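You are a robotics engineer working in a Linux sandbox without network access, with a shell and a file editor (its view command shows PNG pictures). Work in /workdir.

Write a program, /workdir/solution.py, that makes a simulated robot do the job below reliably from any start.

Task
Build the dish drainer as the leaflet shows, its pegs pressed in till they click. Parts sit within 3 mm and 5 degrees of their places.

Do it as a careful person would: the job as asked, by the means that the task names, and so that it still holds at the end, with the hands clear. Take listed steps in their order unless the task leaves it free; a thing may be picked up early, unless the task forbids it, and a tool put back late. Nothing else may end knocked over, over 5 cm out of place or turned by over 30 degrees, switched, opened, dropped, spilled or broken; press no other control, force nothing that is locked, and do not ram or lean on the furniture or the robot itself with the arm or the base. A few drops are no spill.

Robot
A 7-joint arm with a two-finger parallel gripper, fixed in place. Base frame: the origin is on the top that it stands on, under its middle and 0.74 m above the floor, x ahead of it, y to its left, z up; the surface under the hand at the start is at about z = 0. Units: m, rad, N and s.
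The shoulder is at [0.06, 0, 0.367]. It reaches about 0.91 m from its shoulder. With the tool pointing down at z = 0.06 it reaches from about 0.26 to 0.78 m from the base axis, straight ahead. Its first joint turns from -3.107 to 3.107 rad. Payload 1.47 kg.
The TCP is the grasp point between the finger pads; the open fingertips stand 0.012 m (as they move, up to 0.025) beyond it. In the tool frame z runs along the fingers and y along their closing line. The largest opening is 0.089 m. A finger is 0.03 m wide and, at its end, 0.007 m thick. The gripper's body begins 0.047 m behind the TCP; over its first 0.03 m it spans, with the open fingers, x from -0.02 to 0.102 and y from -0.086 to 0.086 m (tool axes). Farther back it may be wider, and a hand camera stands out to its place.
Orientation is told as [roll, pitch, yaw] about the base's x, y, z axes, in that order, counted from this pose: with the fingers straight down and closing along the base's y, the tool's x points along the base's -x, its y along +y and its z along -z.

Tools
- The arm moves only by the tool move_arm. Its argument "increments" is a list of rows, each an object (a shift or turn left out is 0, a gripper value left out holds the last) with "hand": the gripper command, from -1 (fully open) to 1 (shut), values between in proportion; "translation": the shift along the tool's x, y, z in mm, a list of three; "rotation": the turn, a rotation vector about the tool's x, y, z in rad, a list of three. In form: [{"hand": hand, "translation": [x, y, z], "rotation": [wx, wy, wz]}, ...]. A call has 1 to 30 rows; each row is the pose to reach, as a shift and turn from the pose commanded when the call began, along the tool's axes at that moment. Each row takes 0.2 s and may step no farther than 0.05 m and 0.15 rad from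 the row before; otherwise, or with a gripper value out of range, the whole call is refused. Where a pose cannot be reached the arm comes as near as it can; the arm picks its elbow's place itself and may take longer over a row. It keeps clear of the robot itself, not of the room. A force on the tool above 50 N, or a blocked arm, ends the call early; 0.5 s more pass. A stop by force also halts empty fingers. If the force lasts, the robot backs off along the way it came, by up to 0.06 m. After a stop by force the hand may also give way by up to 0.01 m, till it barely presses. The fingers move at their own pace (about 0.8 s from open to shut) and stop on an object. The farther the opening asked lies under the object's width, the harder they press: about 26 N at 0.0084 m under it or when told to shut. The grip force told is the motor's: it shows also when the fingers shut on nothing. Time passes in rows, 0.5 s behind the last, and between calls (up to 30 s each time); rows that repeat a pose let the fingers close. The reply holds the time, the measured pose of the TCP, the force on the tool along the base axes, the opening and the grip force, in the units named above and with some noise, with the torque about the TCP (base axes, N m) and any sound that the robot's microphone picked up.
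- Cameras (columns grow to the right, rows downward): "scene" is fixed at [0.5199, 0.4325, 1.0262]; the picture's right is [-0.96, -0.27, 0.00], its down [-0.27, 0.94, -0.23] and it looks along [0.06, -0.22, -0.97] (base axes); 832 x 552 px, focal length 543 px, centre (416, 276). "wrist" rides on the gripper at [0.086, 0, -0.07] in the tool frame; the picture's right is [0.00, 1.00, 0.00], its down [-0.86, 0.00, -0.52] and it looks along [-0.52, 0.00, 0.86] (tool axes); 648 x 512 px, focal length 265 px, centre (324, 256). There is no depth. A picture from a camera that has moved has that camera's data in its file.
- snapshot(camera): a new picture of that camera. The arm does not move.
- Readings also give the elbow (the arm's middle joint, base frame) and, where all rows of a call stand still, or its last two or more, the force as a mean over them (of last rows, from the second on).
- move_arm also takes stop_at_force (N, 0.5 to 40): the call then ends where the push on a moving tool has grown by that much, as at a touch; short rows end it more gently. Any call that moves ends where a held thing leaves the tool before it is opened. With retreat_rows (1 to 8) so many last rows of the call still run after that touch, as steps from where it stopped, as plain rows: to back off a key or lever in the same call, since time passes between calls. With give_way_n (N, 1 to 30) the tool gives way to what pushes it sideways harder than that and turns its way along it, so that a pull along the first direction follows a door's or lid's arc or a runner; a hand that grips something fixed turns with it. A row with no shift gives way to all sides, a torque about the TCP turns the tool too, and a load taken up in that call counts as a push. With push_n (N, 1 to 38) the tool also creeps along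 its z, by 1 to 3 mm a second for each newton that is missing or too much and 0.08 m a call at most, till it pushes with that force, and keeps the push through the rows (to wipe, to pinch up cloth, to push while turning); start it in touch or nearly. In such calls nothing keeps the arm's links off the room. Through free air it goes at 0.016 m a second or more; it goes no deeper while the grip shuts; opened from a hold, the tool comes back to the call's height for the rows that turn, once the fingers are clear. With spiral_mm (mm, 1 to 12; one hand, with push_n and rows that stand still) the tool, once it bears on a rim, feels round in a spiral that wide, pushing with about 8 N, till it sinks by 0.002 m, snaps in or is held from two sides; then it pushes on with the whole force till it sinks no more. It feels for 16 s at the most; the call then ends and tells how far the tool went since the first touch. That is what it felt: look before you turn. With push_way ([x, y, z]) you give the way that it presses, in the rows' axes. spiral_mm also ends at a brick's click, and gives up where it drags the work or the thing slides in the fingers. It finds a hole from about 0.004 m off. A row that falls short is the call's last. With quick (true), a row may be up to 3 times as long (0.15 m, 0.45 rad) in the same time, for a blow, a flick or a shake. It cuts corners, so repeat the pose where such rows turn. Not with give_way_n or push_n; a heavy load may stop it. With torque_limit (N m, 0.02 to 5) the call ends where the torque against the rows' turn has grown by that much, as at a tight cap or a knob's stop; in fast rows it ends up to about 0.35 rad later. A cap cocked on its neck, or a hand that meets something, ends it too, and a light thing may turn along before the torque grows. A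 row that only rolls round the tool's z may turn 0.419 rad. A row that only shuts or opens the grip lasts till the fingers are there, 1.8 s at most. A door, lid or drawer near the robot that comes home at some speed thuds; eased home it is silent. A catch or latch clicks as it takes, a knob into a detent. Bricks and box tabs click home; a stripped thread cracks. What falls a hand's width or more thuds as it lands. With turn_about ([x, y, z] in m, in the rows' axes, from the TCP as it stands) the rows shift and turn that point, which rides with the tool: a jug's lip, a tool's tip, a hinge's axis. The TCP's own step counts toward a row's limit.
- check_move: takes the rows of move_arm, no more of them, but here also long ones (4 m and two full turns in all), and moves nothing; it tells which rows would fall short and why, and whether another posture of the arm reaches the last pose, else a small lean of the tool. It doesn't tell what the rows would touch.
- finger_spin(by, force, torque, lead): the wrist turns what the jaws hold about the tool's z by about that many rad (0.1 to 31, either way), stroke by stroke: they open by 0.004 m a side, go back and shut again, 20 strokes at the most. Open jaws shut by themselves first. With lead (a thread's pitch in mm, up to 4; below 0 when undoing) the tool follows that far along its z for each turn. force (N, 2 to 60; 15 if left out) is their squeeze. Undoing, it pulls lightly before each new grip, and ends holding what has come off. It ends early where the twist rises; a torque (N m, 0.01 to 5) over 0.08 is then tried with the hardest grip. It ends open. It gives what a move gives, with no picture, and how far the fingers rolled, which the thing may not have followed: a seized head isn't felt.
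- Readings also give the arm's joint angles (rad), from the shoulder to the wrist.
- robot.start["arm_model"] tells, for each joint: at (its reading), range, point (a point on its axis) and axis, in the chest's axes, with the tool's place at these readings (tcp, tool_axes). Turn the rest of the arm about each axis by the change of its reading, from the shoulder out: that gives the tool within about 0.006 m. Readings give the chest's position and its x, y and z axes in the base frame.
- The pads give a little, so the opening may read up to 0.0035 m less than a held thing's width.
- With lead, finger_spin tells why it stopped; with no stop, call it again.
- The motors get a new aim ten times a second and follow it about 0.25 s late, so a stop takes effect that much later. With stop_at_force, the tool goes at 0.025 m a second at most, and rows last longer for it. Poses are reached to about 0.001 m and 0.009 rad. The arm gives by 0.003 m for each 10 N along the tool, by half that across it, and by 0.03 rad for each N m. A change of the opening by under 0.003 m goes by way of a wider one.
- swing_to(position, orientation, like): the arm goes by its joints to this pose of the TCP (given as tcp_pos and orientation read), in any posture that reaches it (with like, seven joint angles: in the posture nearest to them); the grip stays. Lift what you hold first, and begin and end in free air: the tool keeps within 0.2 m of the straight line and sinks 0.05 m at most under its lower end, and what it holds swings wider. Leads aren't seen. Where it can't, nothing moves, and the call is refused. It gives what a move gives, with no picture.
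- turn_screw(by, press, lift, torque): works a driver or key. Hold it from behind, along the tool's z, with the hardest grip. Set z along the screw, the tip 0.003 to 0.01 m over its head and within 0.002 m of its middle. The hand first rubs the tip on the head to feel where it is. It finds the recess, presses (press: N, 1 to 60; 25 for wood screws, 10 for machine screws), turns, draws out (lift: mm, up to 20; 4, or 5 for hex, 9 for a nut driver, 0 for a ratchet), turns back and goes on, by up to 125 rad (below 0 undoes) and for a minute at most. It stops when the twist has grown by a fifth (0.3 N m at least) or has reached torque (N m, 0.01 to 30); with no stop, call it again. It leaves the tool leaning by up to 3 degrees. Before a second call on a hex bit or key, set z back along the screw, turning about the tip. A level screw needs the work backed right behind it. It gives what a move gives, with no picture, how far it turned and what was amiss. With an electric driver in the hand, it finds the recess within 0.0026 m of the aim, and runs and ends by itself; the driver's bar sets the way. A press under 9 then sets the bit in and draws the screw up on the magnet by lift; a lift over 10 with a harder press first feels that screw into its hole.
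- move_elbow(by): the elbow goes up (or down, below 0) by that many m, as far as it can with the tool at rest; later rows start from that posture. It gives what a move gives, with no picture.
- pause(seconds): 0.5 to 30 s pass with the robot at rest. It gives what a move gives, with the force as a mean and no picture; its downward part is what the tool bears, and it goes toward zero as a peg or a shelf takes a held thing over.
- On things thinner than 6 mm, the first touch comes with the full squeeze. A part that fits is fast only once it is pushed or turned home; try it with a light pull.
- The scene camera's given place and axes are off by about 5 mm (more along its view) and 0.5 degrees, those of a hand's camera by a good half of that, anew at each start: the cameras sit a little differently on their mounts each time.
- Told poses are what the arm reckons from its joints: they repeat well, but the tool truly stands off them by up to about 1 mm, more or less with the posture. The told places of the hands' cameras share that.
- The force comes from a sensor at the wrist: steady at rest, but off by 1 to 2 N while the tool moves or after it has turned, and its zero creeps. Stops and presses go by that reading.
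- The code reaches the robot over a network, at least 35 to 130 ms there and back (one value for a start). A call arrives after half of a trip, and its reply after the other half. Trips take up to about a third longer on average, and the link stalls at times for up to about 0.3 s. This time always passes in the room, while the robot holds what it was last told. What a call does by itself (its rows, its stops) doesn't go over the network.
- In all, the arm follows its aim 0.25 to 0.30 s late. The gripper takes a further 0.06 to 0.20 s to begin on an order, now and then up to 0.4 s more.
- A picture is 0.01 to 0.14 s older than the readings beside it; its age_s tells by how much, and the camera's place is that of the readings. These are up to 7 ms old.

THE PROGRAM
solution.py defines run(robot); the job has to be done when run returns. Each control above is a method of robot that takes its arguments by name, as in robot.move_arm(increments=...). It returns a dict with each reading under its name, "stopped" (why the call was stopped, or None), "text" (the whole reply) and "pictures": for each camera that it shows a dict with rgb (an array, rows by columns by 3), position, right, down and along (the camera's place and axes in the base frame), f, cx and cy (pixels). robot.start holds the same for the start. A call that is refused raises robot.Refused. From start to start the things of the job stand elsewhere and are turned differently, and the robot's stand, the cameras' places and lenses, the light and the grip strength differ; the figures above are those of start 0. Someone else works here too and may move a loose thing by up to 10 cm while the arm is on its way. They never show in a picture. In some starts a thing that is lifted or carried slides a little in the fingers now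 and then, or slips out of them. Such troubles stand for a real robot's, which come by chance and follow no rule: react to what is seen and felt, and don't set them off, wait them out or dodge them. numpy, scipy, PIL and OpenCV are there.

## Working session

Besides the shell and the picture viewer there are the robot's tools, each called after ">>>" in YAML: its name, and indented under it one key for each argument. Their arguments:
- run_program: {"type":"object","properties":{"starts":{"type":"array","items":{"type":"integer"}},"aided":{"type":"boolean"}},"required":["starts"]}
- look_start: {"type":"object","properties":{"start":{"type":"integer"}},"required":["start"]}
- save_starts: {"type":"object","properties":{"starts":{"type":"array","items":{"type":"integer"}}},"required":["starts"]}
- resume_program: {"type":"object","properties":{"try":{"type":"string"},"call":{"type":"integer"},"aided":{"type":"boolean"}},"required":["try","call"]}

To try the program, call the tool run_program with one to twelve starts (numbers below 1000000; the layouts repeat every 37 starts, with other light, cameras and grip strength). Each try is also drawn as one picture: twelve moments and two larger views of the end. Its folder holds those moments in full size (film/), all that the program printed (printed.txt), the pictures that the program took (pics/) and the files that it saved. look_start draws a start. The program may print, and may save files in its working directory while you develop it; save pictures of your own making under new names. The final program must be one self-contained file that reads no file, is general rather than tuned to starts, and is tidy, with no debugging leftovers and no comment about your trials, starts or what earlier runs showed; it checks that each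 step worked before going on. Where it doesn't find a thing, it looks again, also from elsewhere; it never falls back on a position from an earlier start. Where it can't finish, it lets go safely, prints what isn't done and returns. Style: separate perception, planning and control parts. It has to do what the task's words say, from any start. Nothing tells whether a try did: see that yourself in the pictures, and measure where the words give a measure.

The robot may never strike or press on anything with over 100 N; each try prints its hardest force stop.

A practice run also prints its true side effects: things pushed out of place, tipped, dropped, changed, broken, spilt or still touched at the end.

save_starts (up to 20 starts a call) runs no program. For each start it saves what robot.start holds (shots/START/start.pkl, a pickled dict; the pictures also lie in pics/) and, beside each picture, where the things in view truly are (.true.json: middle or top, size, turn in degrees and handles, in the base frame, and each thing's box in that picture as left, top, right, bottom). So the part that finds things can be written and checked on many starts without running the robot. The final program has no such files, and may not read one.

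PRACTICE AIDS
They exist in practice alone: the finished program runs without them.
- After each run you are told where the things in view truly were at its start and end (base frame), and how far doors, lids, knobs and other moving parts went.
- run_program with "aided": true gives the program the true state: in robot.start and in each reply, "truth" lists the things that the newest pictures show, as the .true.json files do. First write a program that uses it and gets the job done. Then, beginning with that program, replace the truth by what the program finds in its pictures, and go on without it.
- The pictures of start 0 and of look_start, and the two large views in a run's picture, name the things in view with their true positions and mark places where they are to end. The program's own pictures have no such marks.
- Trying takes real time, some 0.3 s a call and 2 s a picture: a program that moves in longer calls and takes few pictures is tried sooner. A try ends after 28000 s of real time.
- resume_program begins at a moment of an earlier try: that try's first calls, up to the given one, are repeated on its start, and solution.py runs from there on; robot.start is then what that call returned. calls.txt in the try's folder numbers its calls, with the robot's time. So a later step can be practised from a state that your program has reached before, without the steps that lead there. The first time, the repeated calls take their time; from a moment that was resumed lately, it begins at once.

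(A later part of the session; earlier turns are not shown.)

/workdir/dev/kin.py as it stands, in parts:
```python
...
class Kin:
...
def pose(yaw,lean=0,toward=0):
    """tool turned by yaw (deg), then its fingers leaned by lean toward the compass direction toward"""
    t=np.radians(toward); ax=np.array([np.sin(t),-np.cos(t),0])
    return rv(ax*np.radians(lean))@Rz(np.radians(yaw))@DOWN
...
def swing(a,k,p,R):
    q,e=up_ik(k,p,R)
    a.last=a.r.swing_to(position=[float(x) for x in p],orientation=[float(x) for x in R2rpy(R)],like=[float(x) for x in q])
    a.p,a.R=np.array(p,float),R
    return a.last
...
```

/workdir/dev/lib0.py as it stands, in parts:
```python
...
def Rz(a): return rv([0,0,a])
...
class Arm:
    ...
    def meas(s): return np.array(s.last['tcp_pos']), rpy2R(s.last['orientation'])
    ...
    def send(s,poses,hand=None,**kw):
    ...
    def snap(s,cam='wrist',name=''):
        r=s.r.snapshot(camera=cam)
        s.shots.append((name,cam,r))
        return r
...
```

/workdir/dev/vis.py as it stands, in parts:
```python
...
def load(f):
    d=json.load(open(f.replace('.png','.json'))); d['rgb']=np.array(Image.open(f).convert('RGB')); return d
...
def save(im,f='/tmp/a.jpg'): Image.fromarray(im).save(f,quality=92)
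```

View /workdir/runs/006_start0/film.png

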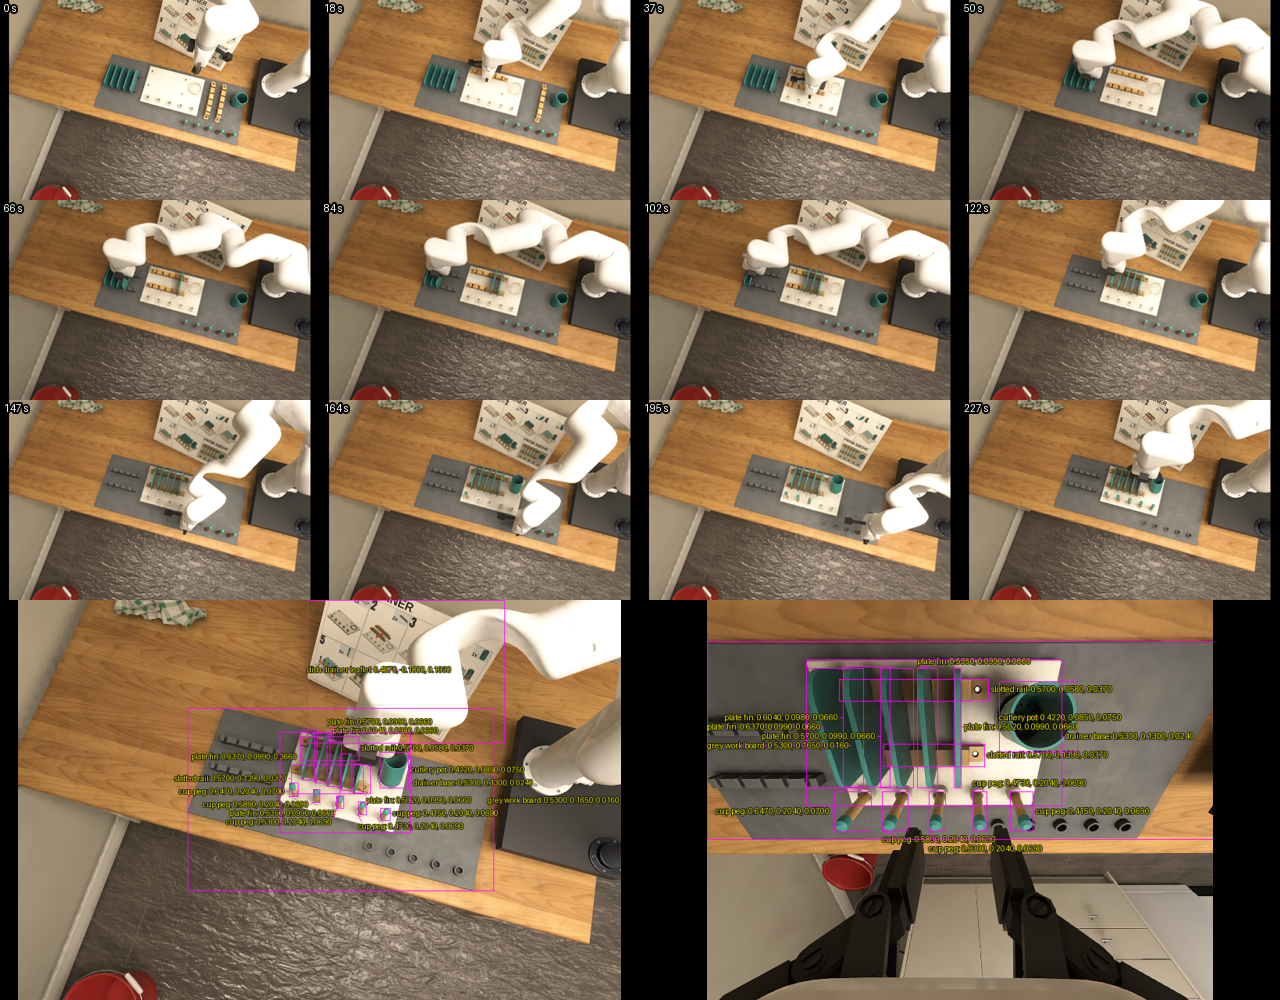

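```bash
cd /workdir; grep -n "heard" runs/006_start0/printed.txt | cut -c1-80; cat > /tmp/o.py <<'E'
import sys; sys.path.insert(0,'/workdir/dev')
from vis import *
S=pickle.load(open('runs/006_start0/shots.pkl','rb'))
print([(i,s[0]) for i,s in enumerate(S)])
ims=[S[i][2]['pictures']['wrist']['rgb'] for i in (0,1,4,6,8,9,26,27,28,29,31,32,33,35,36)]
ims=[i[:,74:574] for i in ims]+[ims[0][:,74:574]*0]
save(np.vstack([np.hstack(ims[k:k+4]) for k in range(0,16,4)]))
E
python3 /tmp/o.py
```

```text
244:heard: snap
246:down t 155.2 p [0.6462, 0.2044, 0.1084] o [0.003, 0.0, -3.136] F [-0.5, 0.1,
309:heard: snap
310:down t 172.3 p [0.5896, 0.2048, 0.1071] o [0.001, 0.002, 3.142] F [-1.3, -1.
360:heard: snap
361:down t 189.1 p [0.5323, 0.2051, 0.1058] o [0.005, 0.002, -3.142] F [-1.3, -1
411:heard: snap
412:down t 204.8 p [0.4747, 0.2047, 0.1069] o [0.0, 0.007, -3.14] F [-1.3, -1.5,
462:heard: snap
463:down t 221.7 p [0.4167, 0.2052, 0.1066] o [0.007, -0.204, -3.141] F [-1.4, -
[(0, 'slotted rail'), (1, 'slotted rail'), (2, 'slotted rail'), (3, 'slotted rail'), (4, 'slotted rail'), (5, 'slotted rail'), (6, 'plate fin'), (7, 'plate fin'), (8, 'plate fin'), (9, 'plate fin'), (10, 'plate fin'), (11, 'plate fin'), (12, 'plate fin'), (13, 'plate fin'), (14, 'plate fin'), (15, 'plate fin'), (16, 'plate fin'), (17, 'plate fin'), (18, 'plate fin'), (19, 'plate fin'), (20, 'plate fin'), (21, 'plate fin'), (22, 'plate fin'), (23, 'plate fin'), (24, 'plate fin'), (25, 'plate fin'), (26, 'plate fin'), (27, 'plate fin'), (28, 'plate fin'), (29, 'plate fin'), (30, 'plate fin'), (31, 'cutlery pot'), (32, 'cutlery pot'), (33, 'cutlery pot'), (34, 'cutlery pot'), (35, 'cup peg'), (36, 'cup peg'), (37, 'cup peg'), (38, 'cup peg'), (39, 'cup peg'), (40, 'cup peg'), (41, 'cup peg'), (42, 'cup peg'),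 (43, 'cup peg'), (44, 'cup peg'), (45, 'cup peg'), (46, 'cup peg'), (47, 'cup peg'), (48, 'cup peg'), (49, 'cup peg'), (50, 'cup peg'), (51, 'cup peg'), (52, 'cup peg'), (53, 'cup peg'), (54, 'cup peg'), (55, '')]
```

View /tmp/a.jpg

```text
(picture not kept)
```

```bash
cd /workdir; cat > dev/exp1.py <<'E'
import sys,os
sys.path.insert(0,'/workdir/dev')
from kin import *
def H(w): return 1-2*w/0.0888
def run(robot):
    a=Arm(robot); k=Kin(robot.start)
    T=robot.start['truth']
    by=[t for t in T if t['name']=='plate fin'][0]['centre'][1]-0.015
    out=open('log.txt','w')
    def log(n,r=None):
        r=r or a.last
        extra=[l[:60] for l in r['text'].split('\n') if not l.startswith(('t:','tcp_pos','orient','ft_','wrist_t','width','gripper_f','joint','elbow','chest','mean'))]
        print(n,r['t'],r['tcp_pos'],r['width'],r['gripper_force'],extra,file=out,flush=True)
    def grip(h): a.send([(a.p,a.R)],hand=h); log('grip')
    def look(name):
        r=a.snap(name=name); p,R=a.meas(); r=a.snap('scene') if not any(t['name']==name and np.linalg.norm(np.array(t['centre'])-p)<0.075 for t in r['truth']) else r
        c=sorted([t for t in r['truth'] if t['name']==name],key=lambda t:np.linalg.norm(np.array(t['centre'])-p))
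        for t in c[:1]: print('    truth',name,t['centre'],t['yaw'],t['tilt'],'rel',np.round((np.array(t['centre'])-p)@R*1000,1),file=out,flush=True)
    def down(d,f=8):
        a.go(a.p+[0,0,-d],step=0.004,stop_at_force=f); log('down')
    def go(*x,**kw):
        a.go(*x,**kw)
        if a.last['stopped'] or 'heard' in a.last['text']: log('EVENT')
    V=np.array
    go([a.p[0],a.p[1],0.36]); go([0.42,by+0.1,0.36]); swing(a,k,[0.42,by,0.25],pose(180))
    for x,off,ty in ((0.33,0,-0.071),(0.272,0.034,0.009)):
        go([x,by+off,0.15],pose(90),hand=H(0.04)); go([x,by+off,0.039],stop_at_force=15); grip(1)
        go(a.p+[0,0,0.03]); log('lift'); look('slotted rail')
        go([0.33,by+off,0.09]); go([0.45,by,0.09]); 
        go([0.57-off,by+ty,0.09],pose(180)); go([0.57-off,by+ty,0.068]); log('over'); look('slotted rail')
        down(0.02); grip(H(0.04)); go(a.p+[0,0,0.1]); 
    for i,lean in enumerate((0,0,8,17,26)):
        x=0.734+0.034*i; R=pose(90,lean,0); z=R[:,2]
        d=0.02 if lean==0 else 0.014
        g=V([x,by+0.015,0.087])+z*(d-0.0247)
        go([0.66,by+0.015,0.15],pose(90),hand=H(0.02)); go(g-z*0.03,R); go(g,step=0.01,stop_at_force=10); grip(1)
        go(a.p+V([-0.002 if lean else 0,0,0.03]),step=0.004,stop_at_force=30); log('lift'); look('plate fin')
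        go(a.p+V([-0.01 if lean else 0,0,0.01])); 
        zt=0.105+0.0247-d
        go([0.502+0.034*i,by-0.031,zt+0.03],pose(90)); go([0.502+0.034*i,by-0.031,zt+0.024]); log('over'); look('plate fin')
        down(0.03); grip(H(0.02)); go(a.p+[0,0,0.04])
    R=pose(180,28,180); g=V([0.198,by-0.025,0.088])
    go([0.4,by,0.18],pose(180),hand=-1); go(g-R[:,2]*0.07,R); go(g,step=0.02,stop_at_force=15); grip(1)
    go(a.p+[0,0,0.035]); log('lift'); look('cutlery pot')
    go([0.421,by-0.040,0.123],Rz(np.pi/2)@R); log('over'); look('cutlery pot'); down(0.027); grip(-1); go(a.p-a.R[:,2]*0.07)
    for i in range(5):
        x=0.43-0.058*i; lean=0 if i<4 else 15
        R=pose(180,lean,180)
        go([x+0.01,by+0.152,0.15],R,hand=H(0.04)); go([x,by+0.152,0.092],stop_at_force=15); grip(1)
        go(a.p+[0,0,0.04]); log('lift'); look('cup peg')
        sx=0.646-0.058*i
        go([x+0.05,by+0.12,0.132]);go([sx,by+0.12,0.132]); go([sx,by+0.074,0.128]); log('over'); look('cup peg')
        down(0.03,8); down(0.008,30); grip(H(0.04)); go(a.p+[0,0,0.06])
    go([0.5,by,0.25],pose(90)); a.snap()
    a.save()
E
```

```text
(no output)
```

>>> run_program:
  starts: [1,3,4,5,8,9,10,11,12,13,14,16]
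  aided: true

```text
start 1: the program ran to its end; ended at 238 s after 172 calls; force stops 0; side effects: none; picture: runs/007_start1/film.png
truly, at the start (base frame, m): slotted rail middle [0.33, 0.08, 0.022], turned -90.0 degrees; slotted rail middle [0.272, 0.08, 0.022], turned -90.0 degrees; plate fin middle [0.87, 0.095, 0.048], turned -180.0 degrees; plate fin middle [0.836, 0.095, 0.048], turned -180.0 degrees; plate fin middle [0.802, 0.095, 0.048], turned -180.0 degrees; plate fin middle [0.768, 0.095, 0.048], turned -180.0 degrees; plate fin middle [0.734, 0.095, 0.048], turned -180.0 degrees; cutlery pot middle [0.198, 0.055, 0.056], turned -180.0 degrees; cup peg middle [0.43, 0.232, 0.054], turned -180.0 degrees; cup peg middle [0.372, 0.232, 0.054], turned -180.0 degrees; cup peg middle [0.314, 0.232, 0.054], turned -180.0 degrees; cup peg middle [0.256, 0.232, 0.054], turned -180.0 degrees; cup peg middle [0.198, 0.232, 0.054], turned -180.0 degrees
truly, at the end (base frame, m): slotted rail middle [0.57, 0.008, 0.037], turned 0.0 degrees; slotted rail middle [0.571, 0.089, 0.037], turned 0.0 degrees; plate fin middle [0.638, 0.048, 0.066], turned -180.0 degrees; plate fin middle [0.604, 0.049, 0.066], turned 180.0 degrees; plate fin middle [0.571, 0.048, 0.066], turned 180.0 degrees; plate fin middle [0.536, 0.049, 0.066], turned 180.0 degrees; plate fin middle [0.502, 0.049, 0.066], turned 180.0 degrees; cutlery pot middle [0.421, 0.041, 0.071], turned -90.0 degrees; cup peg middle [0.646, 0.154, 0.075], turned -180.0 degrees; cup peg middle [0.589, 0.154, 0.071], turned -180.0 degrees; cup peg middle [0.531, 0.154, 0.07], turned -180.0 degrees; cup peg middle [0.474, 0.154, 0.07], turned -180.0 degrees; cup peg middle [0.414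, 0.155, 0.076], turned 180.0 degrees; drainer base middle [0.53, 0.08, 0.024], turned 180.0 degrees; grey work board middle [0.53, 0.115, 0.016], turned -180.0 degrees; dish drainer leaflet middle [0.418, -0.243, 0.133], turned -177.0 degrees
 1.0]]
heard: snap
!! t: 200.9
tcp_pos: [0.5303, 0.1541, 0.1648]
orientation: [-0.002, 0.002, 3.14]
ft_force: [0.0, -0.1, 0.0]
wrist_torque: [0.02, 0.01, 0.0]
width: 0.04
gripper_force: 0.1
joint angles: [-0.098, 0.351, 0.424, 2.135, -0.222, 0.695, 0.475]
elbow: [0.2069, 0.007, 0.6261]
joints allow a turn about the tool's z of: [2.793, -4.014]
chest position: [-0.0001, 0.0, 0.367]
chest axes: [[1.0, 0.0, 0.0], [0.0, 1.0, 0.0], [0.0, 0.0, 1.0]]
!! t: 213.9
tcp_pos: [0.4716, 0.1542, 0.1087]
orientation: [0.001, -0.007, -3.142]
ft_force: [-0.8, -0.2, -6.4]
wrist_torque: [-0.03, 0.09, -0.01]
width: 0.0156
gripper_force: 27.7
joint angles: [-0.11, 0.363, 0.442, 2.344, -0.321, 0.496, 0.592]
elbow: [0.2098, 0.0059, 0.6239]
joints allow a turn about the tool's z of: [3.491, -4.189]
chest position: [-0.0001, 0.0, 0.367]
chest axes: [[1.0, 0.0, -0.0001], [0.0, 1.0, 0.0], [0.0001, 0.0, 1.0]]
heard: snap
stopped in row 7: the force on the tool changed by as much as was asked; the commanded pose now lies on the row's line, as far along as the tool got
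!! t: 214.9
tcp_pos: [0.4749, 0.1546, 0.1085]
orientation: [0.0, 0.002, 3.141]
ft_force: [-1.7, -0.7, 7.1]
wrist_torque: [-0.08, 0.11, 0.0]
width: 0.0156
gripper_force: 28.1
joint angles: [-0.105, 0.367, 0.435, 2.34, -0.332, 0.487, 0.599]
elbow: [0.211, 0.0059, 0.6229]
joints allow a turn about the tool's z of: [3.491, -4.189]
chest position: [-0.0001, 0.0, 0.367]
chest axes: [[1.0, 0.0, 0.0001], [0.0, 1.0, 0.0], [-0.0001, 0.0, 1.0]]
!! t: 218.3
tcp_pos: [0.4734, 0.1529, 0.1634]
orientation: [0.002, 0.002, 3.14]
ft_force: [0.0, 0.0, -0.1]
wrist_torque: [0.01, 0.0, 0.0]
width: 0.04
gripper_force: 0.1
joint angles: [-0.166, 0.208, 0.517, 2.346, -0.178, 0.62, 0.487]
elbow: [0.1681, 0.008, 0.644]
joints allow a turn about the tool's z of: [2.618, -4.189]
chest position: [-0.0001, 0.0, 0.367]
chest axes: [[1.0, 0.0, 0.0], [0.0, 1.0, 0.0], [0.0, 0.0, 1.0]]
!! t: 231.4
tcp_pos: [0.4138, 0.1553, 0.1213]
orientation: [-0.004, -0.262, -3.14]
ft_force: [1.4, -0.8, 1.1]
wrist_torque: [-0.04, -0.09, 0.0]
width: 0.0156
gripper_force: 27.5
joint angles: [-0.173, 0.325, 0.536, 2.33, -0.099, 0.778, 0.438]
elbow: [0.199, 0.0032, 0.63]
joints allow a turn about the tool's z of: [2.793, -4.189]
chest position: [-0.0001, 0.0, 0.367]
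chest axes: [[1.0, 0.0, 0.0], [0.0, 1.0, 0.0], [0.0, 0.0, 1.0]]
stopped in row 4: the force on the tool changed by as much as was asked; the commanded pose now lies on the row's line, as far along as the tool got

start 3: the program ran to its end; ended at 241 s after 176 calls; force stops 0; side effects: none; picture: runs/007_start3/film.png
truly, at the start (base frame, m): slotted rail middle [0.33, 0.03, 0.022], turned -90.0 degrees; slotted rail middle [0.272, 0.03, 0.022], turned -90.0 degrees; plate fin middle [0.87, 0.045, 0.048], turned -180.0 degrees; plate fin middle [0.836, 0.045, 0.048], turned -180.0 degrees; plate fin middle [0.802, 0.045, 0.048], turned -180.0 degrees; plate fin middle [0.768, 0.045, 0.048], turned -180.0 degrees; plate fin middle [0.734, 0.045, 0.048], turned -180.0 degrees; cutlery pot middle [0.198, 0.005, 0.056], turned -180.0 degrees; cup peg middle [0.43, 0.182, 0.054], turned -180.0 degrees; cup peg middle [0.372, 0.182, 0.054], turned -180.0 degrees; cup peg middle [0.314, 0.182, 0.054], turned -180.0 degrees; cup peg middle [0.256, 0.182, 0.054], turned -180.0 degrees; cup peg middle [0.198, 0.182, 0.054], turned -180.0 degrees; drainer base middle [0.53, 0.03, 0.024], turned -180.0 degrees; grey work board middle [0.53, 0.065, 0.016], turned -180.0 degrees; dish drainer leaflet middle [0.542, -0.231, 0.133], turned 172.0 degrees
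truly, at the end (base frame, m): slotted rail middle [0.331, 0.031, 0.022], turned -90.0 degrees; slotted rail middle [0.272, 0.03, 0.022], turned -90.0 degrees; plate fin middle [0.927, 0.043, 0.009], turned 180.0 degrees; plate fin middle [0.605, 0.0, 0.062], turned 180.0 degrees; plate fin middle [0.57, 0.0, 0.062], turned 180.0 degrees; plate fin middle [0.536, -0.001, 0.062], turned -180.0 degrees; plate fin middle [0.502, -0.001, 0.062], turned -180.0 degrees; cutlery pot middle [0.421, -0.01, 0.071], turned -90.0 degrees; cup peg middle [0.646, 0.104, 0.075], turned 180.0 degrees; cup peg middle [0.589, 0.104, 0.071], turned -179.0 degrees; cup peg middle [0.531, 0.104, 0.07], turned -180.0 degrees; cup peg middle [0.473, 0.104, 0.069], turned 180.0 degrees; cup peg middle [0.414, 0.104, 0.069], turned -180.0 degrees; drainer base middle [0.53, 0.03, 0.024], turned -180.0 degrees; grey work board middle [0.53, 0.065, 0.016], turned -180.0 degrees; dish drainer leaflet middle [0.542, -0.231, 0.133], turned 172.0 degrees
pose now lies on the row's line, as far along as the tool got
!! t: 216.7
tcp_pos: [0.4737, 0.1041, 0.1072]
orientation: [-0.002, -0.002, 3.141]
ft_force: [-1.6, -0.5, 7.7]
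wrist_torque: [-0.05, 0.08, 0.0]
width: 0.0156
gripper_force: 28.0
joint angles: [0.021, 0.305, 0.209, 2.405, -0.141, 0.443, 0.351]
elbow: [0.197, 0.014, 0.6309]
joints allow a turn about the tool's z of: [3.491, -4.014]
chest position: [0.0002, -0.0002, 0.3669]
chest axes: [[1.0, 0.0, 0.0001], [0.0, 1.0, 0.0], [-0.0001, 0.0, 1.0]]
heard: snap
stops so far: 1
!! t: 219.3
tcp_pos: [0.4719, 0.104, 0.1641]
orientation: [-0.002, -0.002, 3.141]
ft_force: [0.0, -0.1, 0.0]
wrist_torque: [0.0, 0.01, 0.0]
width: 0.04
gripper_force: 0.0
joint angles: [-0.005, 0.141, 0.248, 2.405, -0.058, 0.6, 0.29]
elbow: [0.1522, 0.012, 0.6501]
joints allow a turn about the tool's z of: [2.793, -4.014]
chest position: [0.0002, -0.0002, 0.3669]
chest axes: [[1.0, 0.0, 0.0], [0.0, 1.0, 0.0], [0.0, 0.0, 1.0]]
stops so far: 1
!! t: 233.7
tcp_pos: [0.4145, 0.1041, 0.1096]
orientation: [0.0, -0.257, -3.14]
ft_force: [1.8, 0.2, -3.9]
wrist_torque: [0.0, -0.09, 0.0]
width: 0.0156
gripper_force: 27.6
joint angles: [0.024, 0.279, 0.225, 2.389, 0.002, 0.728, 0.248]
elbow: [0.1901, 0.0151, 0.635]
joints allow a turn about the tool's z of: [2.967, -4.014]
chest position: [0.0002, -0.0002, 0.3669]
chest axes: [[1.0, 0.0, -0.0001], [0.0, 1.0, 0.0], [0.0001, 0.0, 1.0]]
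stops so far: 1
stopped in row 7: the force on the tool changed by as much as was asked; the commanded pose now lies on the row's line, as far along as the tool got
!! t: 234.9
tcp_pos: [0.4151, 0.1041, 0.1061]
orientation: [0.002, -0.26, -3.14]
ft_force: [-1.5, -0.8, 7.0]
wrist_torque: [-0.03, 0.05, 0.0]
width: 0.0156
gripper_force: 27.7
joint angles: [0.028, 0.293, 0.223, 2.384, -0.003, 0.726, 0.251]
elbow: [0.1932, 0.015, 0.633]
joints allow a turn about the tool's z of: [2.967, -4.014]
chest position: [0.0002, -0.0002, 0.3669]
chest axes: [[1.0, 0.0, 0.0001], [0.0, 1.0, 0.0], [-0.0001, 0.0, 1.0]]
heard: snap
stops so far: 1
!! t: 237.5
tcp_pos: [0.4143, 0.1039, 0.1628]
orientation: [0.001, -0.257, -3.14]
ft_force: [0.1, 0.1, 0.1]
wrist_torque: [-0.01, 0.0, 0.0]
width: 0.04
gripper_force: 0.1
joint angles: [0.016, 0.138, 0.237, 2.374, 0.04, 0.885, 0.225]
elbow: [0.15, 0.0142, 0.65]
joints allow a turn about the tool's z of: [2.793, -3.316]
chest position: [0.0002, -0.0002, 0.3669]
chest axes: [[1.0, 0.0, 0.0], [0.0, 1.0, 0.0], [0.0, 0.0, 1.0]]
stops so far: 1

start 4: the program ran to its end; ended at 240 s after 172 calls; force stops 0; side effects: none; picture: runs/007_start4/film.png
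truly, at the start (base frame, m): slotted rail middle [0.33, 0.03, 0.022], turned -90.0 degrees; slotted rail middle [0.272, 0.03, 0.022], turned -90.0 degrees; plate fin middle [0.87, 0.045, 0.048], turned -180.0 degrees; plate fin middle [0.836, 0.045, 0.048], turned -180.0 degrees; plate fin middle [0.802, 0.045, 0.048], turned -180.0 degrees; plate fin middle [0.768, 0.045, 0.048], turned -180.0 degrees; plate fin middle [0.734, 0.045, 0.048], turned -180.0 degrees; cutlery pot middle [0.198, 0.005, 0.056], turned -180.0 degrees; cup peg middle [0.43, 0.182, 0.054], turned -180.0 degrees; cup peg middle [0.372, 0.182, 0.054], turned -180.0 degrees; cup peg middle [0.314, 0.182, 0.054], turned -180.0 degrees; cup peg middle [0.256, 0.182, 0.054], turned -180.0 degrees; cup peg middle [0.198, 0.182, 0.054], turned -180.0 degrees; grey work board middle [0.53, 0.065, 0.016], turned -180.0 degrees; drainer base middle [0.53, 0.03, 0.024], turned -180.0 degrees
truly, at the end (base frame, m): slotted rail middle [0.57, -0.042, 0.037], turned 0.0 degrees; slotted rail middle [0.57, 0.039, 0.037], turned 0.0 degrees; plate fin middle [0.637, -0.001, 0.066], turned -180.0 degrees; plate fin middle [0.603, -0.001, 0.066], turned 180.0 degrees; plate fin middle [0.569, -0.001, 0.066], turned -180.0 degrees; plate fin middle [0.535, -0.002, 0.066], turned -180.0 degrees; plate fin middle [0.501, -0.001, 0.066], turned -180.0 degrees; cutlery pot middle [0.42, -0.009, 0.071], turned -90.0 degrees; cup peg middle [0.647, 0.105, 0.076], turned -180.0 degrees; cup peg middle [0.589, 0.105, 0.076], turned -180.0 degrees; cup peg middle [0.531, 0.104, 0.07], turned -179.0 degrees; cup peg middle [0.473, 0.104, 0.07], turned -179.0 degrees; cup peg middle [0.415, 0.104, 0.069],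 turned -179.0 degrees; drainer base middle [0.53, 0.03, 0.024], turned -180.0 degrees; grey work board middle [0.53, 0.065, 0.016], turned -180.0 degrees; dish drainer leaflet middle [0.454, -0.208, 0.133], turned -179.0 degrees
n row 7: the force on the tool changed by as much as was asked; the commanded pose now lies on the row's line, as far along as the tool got
!! t: 215.9
tcp_pos: [0.4737, 0.1044, 0.1096]
orientation: [0.0, 0.001, 3.14]
ft_force: [-0.6, -1.8, 6.8]
wrist_torque: [-0.11, 0.04, -0.01]
width: 0.0156
gripper_force: 27.8
joint angles: [-0.012, 0.3, 0.243, 2.409, -0.164, 0.445, 0.37]
elbow: [0.1951, 0.0108, 0.632]
joints allow a turn about the tool's z of: [3.491, -4.014]
chest position: [0.0001, -0.0001, 0.367]
chest axes: [[1.0, 0.0, 0.0001], [0.0, 1.0, 0.0], [-0.0001, 0.0, 1.0]]
heard: snap
!! t: 218.5
tcp_pos: [0.4712, 0.1039, 0.1649]
orientation: [-0.005, -0.001, 3.14]
ft_force: [-0.1, 0.2, -0.2]
wrist_torque: [-0.03, -0.01, -0.01]
width: 0.0399
gripper_force: 0.1
joint angles: [-0.049, 0.138, 0.291, 2.409, -0.059, 0.602, 0.291]
elbow: [0.1511, 0.011, 0.6501]
joints allow a turn about the tool's z of: [2.793, -4.014]
chest position: [0.0001, -0.0001, 0.367]
chest axes: [[1.0, 0.0, 0.0], [0.0, 1.0, 0.0], [0.0, 0.0, 1.0]]
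!! t: 232.8
tcp_pos: [0.4152, 0.1042, 0.1101]
orientation: [0.0, -0.263, 3.14]
ft_force: [0.0, -0.3, -2.8]
wrist_torque: [0.01, -0.07, 0.0]
width: 0.0156
gripper_force: 27.6
joint angles: [-0.01, 0.286, 0.258, 2.379, -0.012, 0.74, 0.26]
elbow: [0.192, 0.0117, 0.6339]
joints allow a turn about the tool's z of: [2.967, -4.014]
chest position: [0.0001, -0.0001, 0.367]
chest axes: [[1.0, 0.0, 0.0], [0.0, 1.0, 0.0], [0.0, 0.0, 1.0]]
stopped in row 7: the force on the tool changed by as much as was asked; the commanded pose now lies on the row's line, as far along as the tool got
!! t: 234.0
tcp_pos: [0.4163, 0.1046, 0.1073]
orientation: [0.003, -0.26, 3.14]
ft_force: [-0.7, -1.6, 7.2]
wrist_torque: [-0.06, 0.06, -0.01]
width: 0.0156
gripper_force: 28.0
joint angles: [-0.005, 0.297, 0.257, 2.377, -0.021, 0.731, 0.267]
elbow: [0.194, 0.0131, 0.6322]
joints allow a turn about the tool's z of: [2.967, -4.014]
chest position: [0.0001, -0.0001, 0.367]
chest axes: [[1.0, 0.0, 0.0001], [0.0, 1.0, 0.0], [-0.0001, 0.0, 1.0]]
heard: snap
!! t: 236.6
tcp_pos: [0.4144, 0.1046, 0.1635]
orientation: [0.005, -0.26, 3.14]
ft_force: [-0.2, 0.0, -0.1]
wrist_torque: [0.01, -0.01, 0.0]
width: 0.0399
gripper_force: 0.1
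joint angles: [-0.017, 0.14, 0.274, 2.37, 0.031, 0.89, 0.237]
elbow: [0.1509, 0.0131, 0.65]
joints allow a turn about the tool's z of: [2.793, -3.316]
chest position: [0.0001, -0.0001, 0.367]
chest axes: [[1.0, 0.0, 0.0], [0.0, 1.0, 0.0], [0.0, 0.0, 1.0]]

start 5: the program ran to its end; ended at 254 s after 172 calls; force stops 0; side effects: none; picture: runs/007_start5/film.png
truly, at the start (base frame, m): slotted rail middle [0.33, 0.03, 0.022], turned -90.0 degrees; slotted rail middle [0.272, 0.03, 0.022], turned -90.0 degrees; plate fin middle [0.87, 0.045, 0.048], turned -180.0 degrees; plate fin middle [0.836, 0.045, 0.048], turned -180.0 degrees; plate fin middle [0.802, 0.045, 0.048], turned -180.0 degrees; plate fin middle [0.768, 0.045, 0.048], turned -180.0 degrees; plate fin middle [0.734, 0.045, 0.048], turned -180.0 degrees; cutlery pot middle [0.198, 0.005, 0.056], turned -180.0 degrees; cup peg middle [0.43, 0.182, 0.054], turned -180.0 degrees; cup peg middle [0.372, 0.182, 0.054], turned -180.0 degrees; cup peg middle [0.314, 0.182, 0.054], turned -180.0 degrees; cup peg middle [0.256, 0.182, 0.054], turned -180.0 degrees; cup peg middle [0.198, 0.182, 0.054], turned -180.0 degrees; dish drainer leaflet middle [0.528, -0.273, 0.133], turned 179.0 degrees; drainer base middle [0.53, 0.03, 0.024], turned -180.0 degrees; grey work board middle [0.53, 0.065, 0.016], turned -180.0 degrees
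truly, at the end (base frame, m): slotted rail middle [0.57, -0.042, 0.037], turned 0.0 degrees; slotted rail middle [0.57, 0.039, 0.037], turned 0.0 degrees; plate fin middle [0.638, -0.001, 0.066], turned -180.0 degrees; plate fin middle [0.604, -0.001, 0.066], turned -180.0 degrees; plate fin middle [0.57, -0.001, 0.066], turned -180.0 degrees; plate fin middle [0.536, -0.001, 0.066], turned -180.0 degrees; plate fin middle [0.502, -0.001, 0.066], turned 180.0 degrees; cutlery pot middle [0.42, -0.009, 0.071], turned -90.0 degrees; cup peg middle [0.646, 0.105, 0.076], turned 169.0 degrees; cup peg middle [0.589, 0.104, 0.071], turned -180.0 degrees; cup peg middle [0.531, 0.104, 0.075], turned -180.0 degrees; cup peg middle [0.473, 0.104, 0.069], turned 180.0 degrees; cup peg middle [0.416, 0.104, 0.07], turned -179.0 degrees; drainer base middle [0.53, 0.03, 0.024], turned 180.0 degrees; grey work board middle [0.53, 0.065, 0.016], turned -180.0 degrees; dish drainer leaflet middle [0.528, -0.273, 0.133], turned 179.0 degrees
 1.0]]
stopped in row 7: the force on the tool changed by as much as was asked; the commanded pose now lies on the row's line, as far along as the tool got
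!! t: 228.2
tcp_pos: [0.4723, 0.1045, 0.108]
orientation: [0.0, 0.003, 3.14]
ft_force: [-0.7, -0.7, 6.8]
wrist_torque: [-0.04, 0.1, 0.0]
width: 0.0156
gripper_force: 20.4
joint angles: [0.003, 0.3, 0.227, 2.416, -0.162, 0.436, 0.368]
elbow: [0.1949, 0.0121, 0.632]
joints allow a turn about the tool's z of: [3.491, -4.014]
chest position: [0.0001, 0.0, 0.3669]
chest axes: [[1.0, 0.0, 0.0001], [0.0, 1.0, 0.0], [-0.0001, 0.0, 1.0]]
heard: snap
!! t: 231.1
tcp_pos: [0.4708, 0.1035, 0.1636]
orientation: [-0.005, 0.0, 3.14]
ft_force: [0.0, -0.2, -0.2]
wrist_torque: [0.02, 0.0, 0.0]
width: 0.0399
gripper_force: 0.0
joint angles: [-0.035, 0.14, 0.276, 2.412, -0.058, 0.595, 0.288]
elbow: [0.151, 0.011, 0.65]
joints allow a turn about the tool's z of: [2.793, -4.014]
chest position: [0.0001, 0.0, 0.3669]
chest axes: [[1.0, 0.0, 0.0], [0.0, 1.0, 0.0], [0.0, 0.0, 1.0]]
!! t: 246.0
tcp_pos: [0.4136, 0.1042, 0.1099]
orientation: [0.002, -0.265, 3.142]
ft_force: [-0.1, -0.7, -6.1]
wrist_torque: [0.02, 0.05, -0.01]
width: 0.0156
gripper_force: 21.2
joint angles: [0.007, 0.283, 0.243, 2.384, -0.005, 0.742, 0.253]
elbow: [0.1911, 0.0141, 0.634]
joints allow a turn about the tool's z of: [2.967, -4.014]
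chest position: [0.0001, 0.0, 0.3669]
chest axes: [[1.0, 0.0, -0.0001], [0.0, 1.0, 0.0], [0.0001, 0.0, 1.0]]
stopped in row 7: the force on the tool changed by as much as was asked; the commanded pose now lies on the row's line, as far along as the tool got
!! t: 247.3
tcp_pos: [0.4168, 0.1043, 0.1085]
orientation: [0.0, -0.26, -3.141]
ft_force: [-1.1, -0.2, 7.2]
wrist_torque: [-0.08, 0.07, 0.0]
width: 0.0156
gripper_force: 21.5
joint angles: [0.009, 0.291, 0.239, 2.377, -0.009, 0.733, 0.255]
elbow: [0.1929, 0.0139, 0.633]
joints allow a turn about the tool's z of: [2.967, -4.014]
chest position: [0.0001, 0.0, 0.3669]
chest axes: [[1.0, 0.0, 0.0001], [0.0, 1.0, 0.0], [-0.0001, 0.0, 1.0]]
heard: snap
!! t: 250.2
tcp_pos: [0.414, 0.1042, 0.1641]
orientation: [0.0, -0.262, 3.142]
ft_force: [-0.6, 0.1, -0.3]
wrist_torque: [-0.02, -0.05, 0.03]
width: 0.0399
gripper_force: 0.0
joint angles: [-0.002, 0.138, 0.257, 2.37, 0.038, 0.894, 0.229]
elbow: [0.1502, 0.013, 0.6501]
joints allow a turn about the tool's z of: [2.793, -3.316]
chest position: [0.0001, 0.0, 0.3669]
chest axes: [[1.0, 0.0, 0.0], [0.0, 1.0, 0.0], [0.0, 0.0, 1.0]]

start 8: the program ran to its end; ended at 248 s after 174 calls; force stops 0; side effects: none; picture: runs/007_start8/film.png
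truly, at the start (base frame, m): slotted rail middle [0.33, 0.08, 0.022], turned -90.0 degrees; slotted rail middle [0.272, 0.08, 0.022], turned -90.0 degrees; plate fin middle [0.87, 0.095, 0.048], turned -180.0 degrees; plate fin middle [0.836, 0.095, 0.048], turned -180.0 degrees; plate fin middle [0.802, 0.095, 0.048], turned -180.0 degrees; plate fin middle [0.768, 0.095, 0.048], turned -180.0 degrees; plate fin middle [0.734, 0.095, 0.048], turned -180.0 degrees; cutlery pot middle [0.198, 0.055, 0.056], turned -180.0 degrees; cup peg middle [0.43, 0.232, 0.054], turned -180.0 degrees; cup peg middle [0.372, 0.232, 0.054], turned -180.0 degrees; cup peg middle [0.314, 0.232, 0.054], turned -180.0 degrees; cup peg middle [0.256, 0.232, 0.054], turned -180.0 degrees; cup peg middle [0.198, 0.232, 0.054], turned -180.0 degrees; grey work board middle [0.53, 0.115, 0.016], turned -180.0 degrees; drainer base middle [0.53, 0.08, 0.024], turned -180.0 degrees
truly, at the end (base frame, m): slotted rail middle [0.57, 0.008, 0.037], turned 0.0 degrees; slotted rail middle [0.351, 0.076, 0.022], turned -83.0 degrees; plate fin middle [0.638, 0.052, 0.064], turned 180.0 degrees; plate fin middle [0.604, 0.05, 0.064], turned 180.0 degrees; plate fin middle [0.57, 0.051, 0.064], turned 180.0 degrees; plate fin middle [0.536, 0.05, 0.064], turned 180.0 degrees; plate fin middle [0.502, 0.05, 0.064], turned 180.0 degrees; cutlery pot middle [0.419, 0.04, 0.071], turned -90.0 degrees; cup peg middle [0.647, 0.154, 0.073], turned 180.0 degrees; cup peg middle [0.589, 0.154, 0.071], turned 180.0 degrees; cup peg middle [0.531, 0.154, 0.071], turned -179.0 degrees; cup peg middle [0.473, 0.154, 0.07], turned -180.0 degrees; cup peg middle [0.415, 0.154, 0.075], turned -180.0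 degrees; drainer base middle [0.53, 0.08, 0.024], turned 180.0 degrees; grey work board middle [0.53, 0.115, 0.016], turned -180.0 degrees; dish drainer leaflet middle [0.628, -0.221, 0.133], turned 169.0 degrees
0.0, 1.0, 0.0], [-0.0001, 0.0, 1.0]]
!! t: 210.2
tcp_pos: [0.5303, 0.1537, 0.1624]
orientation: [0.002, -0.003, -3.14]
ft_force: [0.0, 0.3, 0.1]
wrist_torque: [-0.05, -0.01, -0.01]
width: 0.0399
gripper_force: 0.1
joint angles: [0.106, 0.337, 0.213, 2.133, -0.11, 0.686, 0.393]
elbow: [0.203, 0.027, 0.6269]
joints allow a turn about the tool's z of: [3.491, -4.014]
chest position: [0.0, -0.0, 0.367]
chest axes: [[1.0, 0.0, 0.0], [0.0, 1.0, 0.0], [0.0, 0.0, 1.0]]
!! t: 224.9
tcp_pos: [0.473, 0.1538, 0.1091]
orientation: [-0.002, 0.005, -3.14]
ft_force: [0.2, 0.4, -2.9]
wrist_torque: [0.03, -0.05, 0.0]
width: 0.0156
gripper_force: 27.2
joint angles: [0.075, 0.333, 0.262, 2.36, -0.19, 0.461, 0.494]
elbow: [0.2021, 0.0241, 0.6268]
joints allow a turn about the tool's z of: [3.491, -4.189]
chest position: [0.0, -0.0, 0.367]
chest axes: [[1.0, 0.0, 0.0], [0.0, 1.0, 0.0], [0.0, 0.0, 1.0]]
stopped in row 7: the force on the tool changed by as much as was asked; the commanded pose now lies on the row's line, as far along as the tool got
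!! t: 226.2
tcp_pos: [0.4746, 0.1546, 0.1073]
orientation: [-0.002, 0.009, 3.141]
ft_force: [-0.9, -0.5, 6.9]
wrist_torque: [-0.06, 0.06, 0.01]
width: 0.0156
gripper_force: 27.9
joint angles: [0.082, 0.342, 0.257, 2.354, -0.199, 0.454, 0.503]
elbow: [0.2052, 0.025, 0.6258]
joints allow a turn about the tool's z of: [3.491, -4.189]
chest position: [0.0, -0.0, 0.367]
chest axes: [[1.0, 0.0, 0.0001], [0.0, 1.0, 0.0], [-0.0001, 0.0, 1.0]]
heard: snap
!! t: 229.1
tcp_pos: [0.4725, 0.1544, 0.1626]
orientation: [0.002, 0.002, 3.142]
ft_force: [0.3, -0.1, -0.1]
wrist_torque: [0.01, 0.04, 0.01]
width: 0.0399
gripper_force: 0.0
joint angles: [0.049, 0.19, 0.307, 2.349, -0.103, 0.613, 0.435]
elbow: [0.1641, 0.021, 0.645]
joints allow a turn about the tool's z of: [2.793, -4.189]
chest position: [0.0, -0.0, 0.367]
chest axes: [[1.0, 0.0, 0.0], [0.0, 1.0, 0.0], [0.0, 0.0, 1.0]]
!! t: 241.6
tcp_pos: [0.4148, 0.1542, 0.1203]
orientation: [-0.007, -0.263, -3.142]
ft_force: [0.0, 0.1, 0.0]
wrist_torque: [-0.01, -0.01, 0.01]
width: 0.0156
gripper_force: 28.5
joint angles: [0.072, 0.295, 0.29, 2.328, 0.023, 0.775, 0.344]
elbow: [0.192, 0.0251, 0.633]
joints allow a turn about the tool's z of: [2.793, -4.189]
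chest position: [0.0, -0.0, 0.367]
chest axes: [[1.0, 0.0, 0.0], [0.0, 1.0, 0.0], [0.0, 0.0, 1.0]]
stopped in row 4: the force on the tool changed by as much as was asked; the commanded pose now lies on the row's line, as far along as the tool got

start 9: the program ran to its end; ended at 251 s after 172 calls; force stops 0; side effects: none; picture: runs/007_start9/film.png
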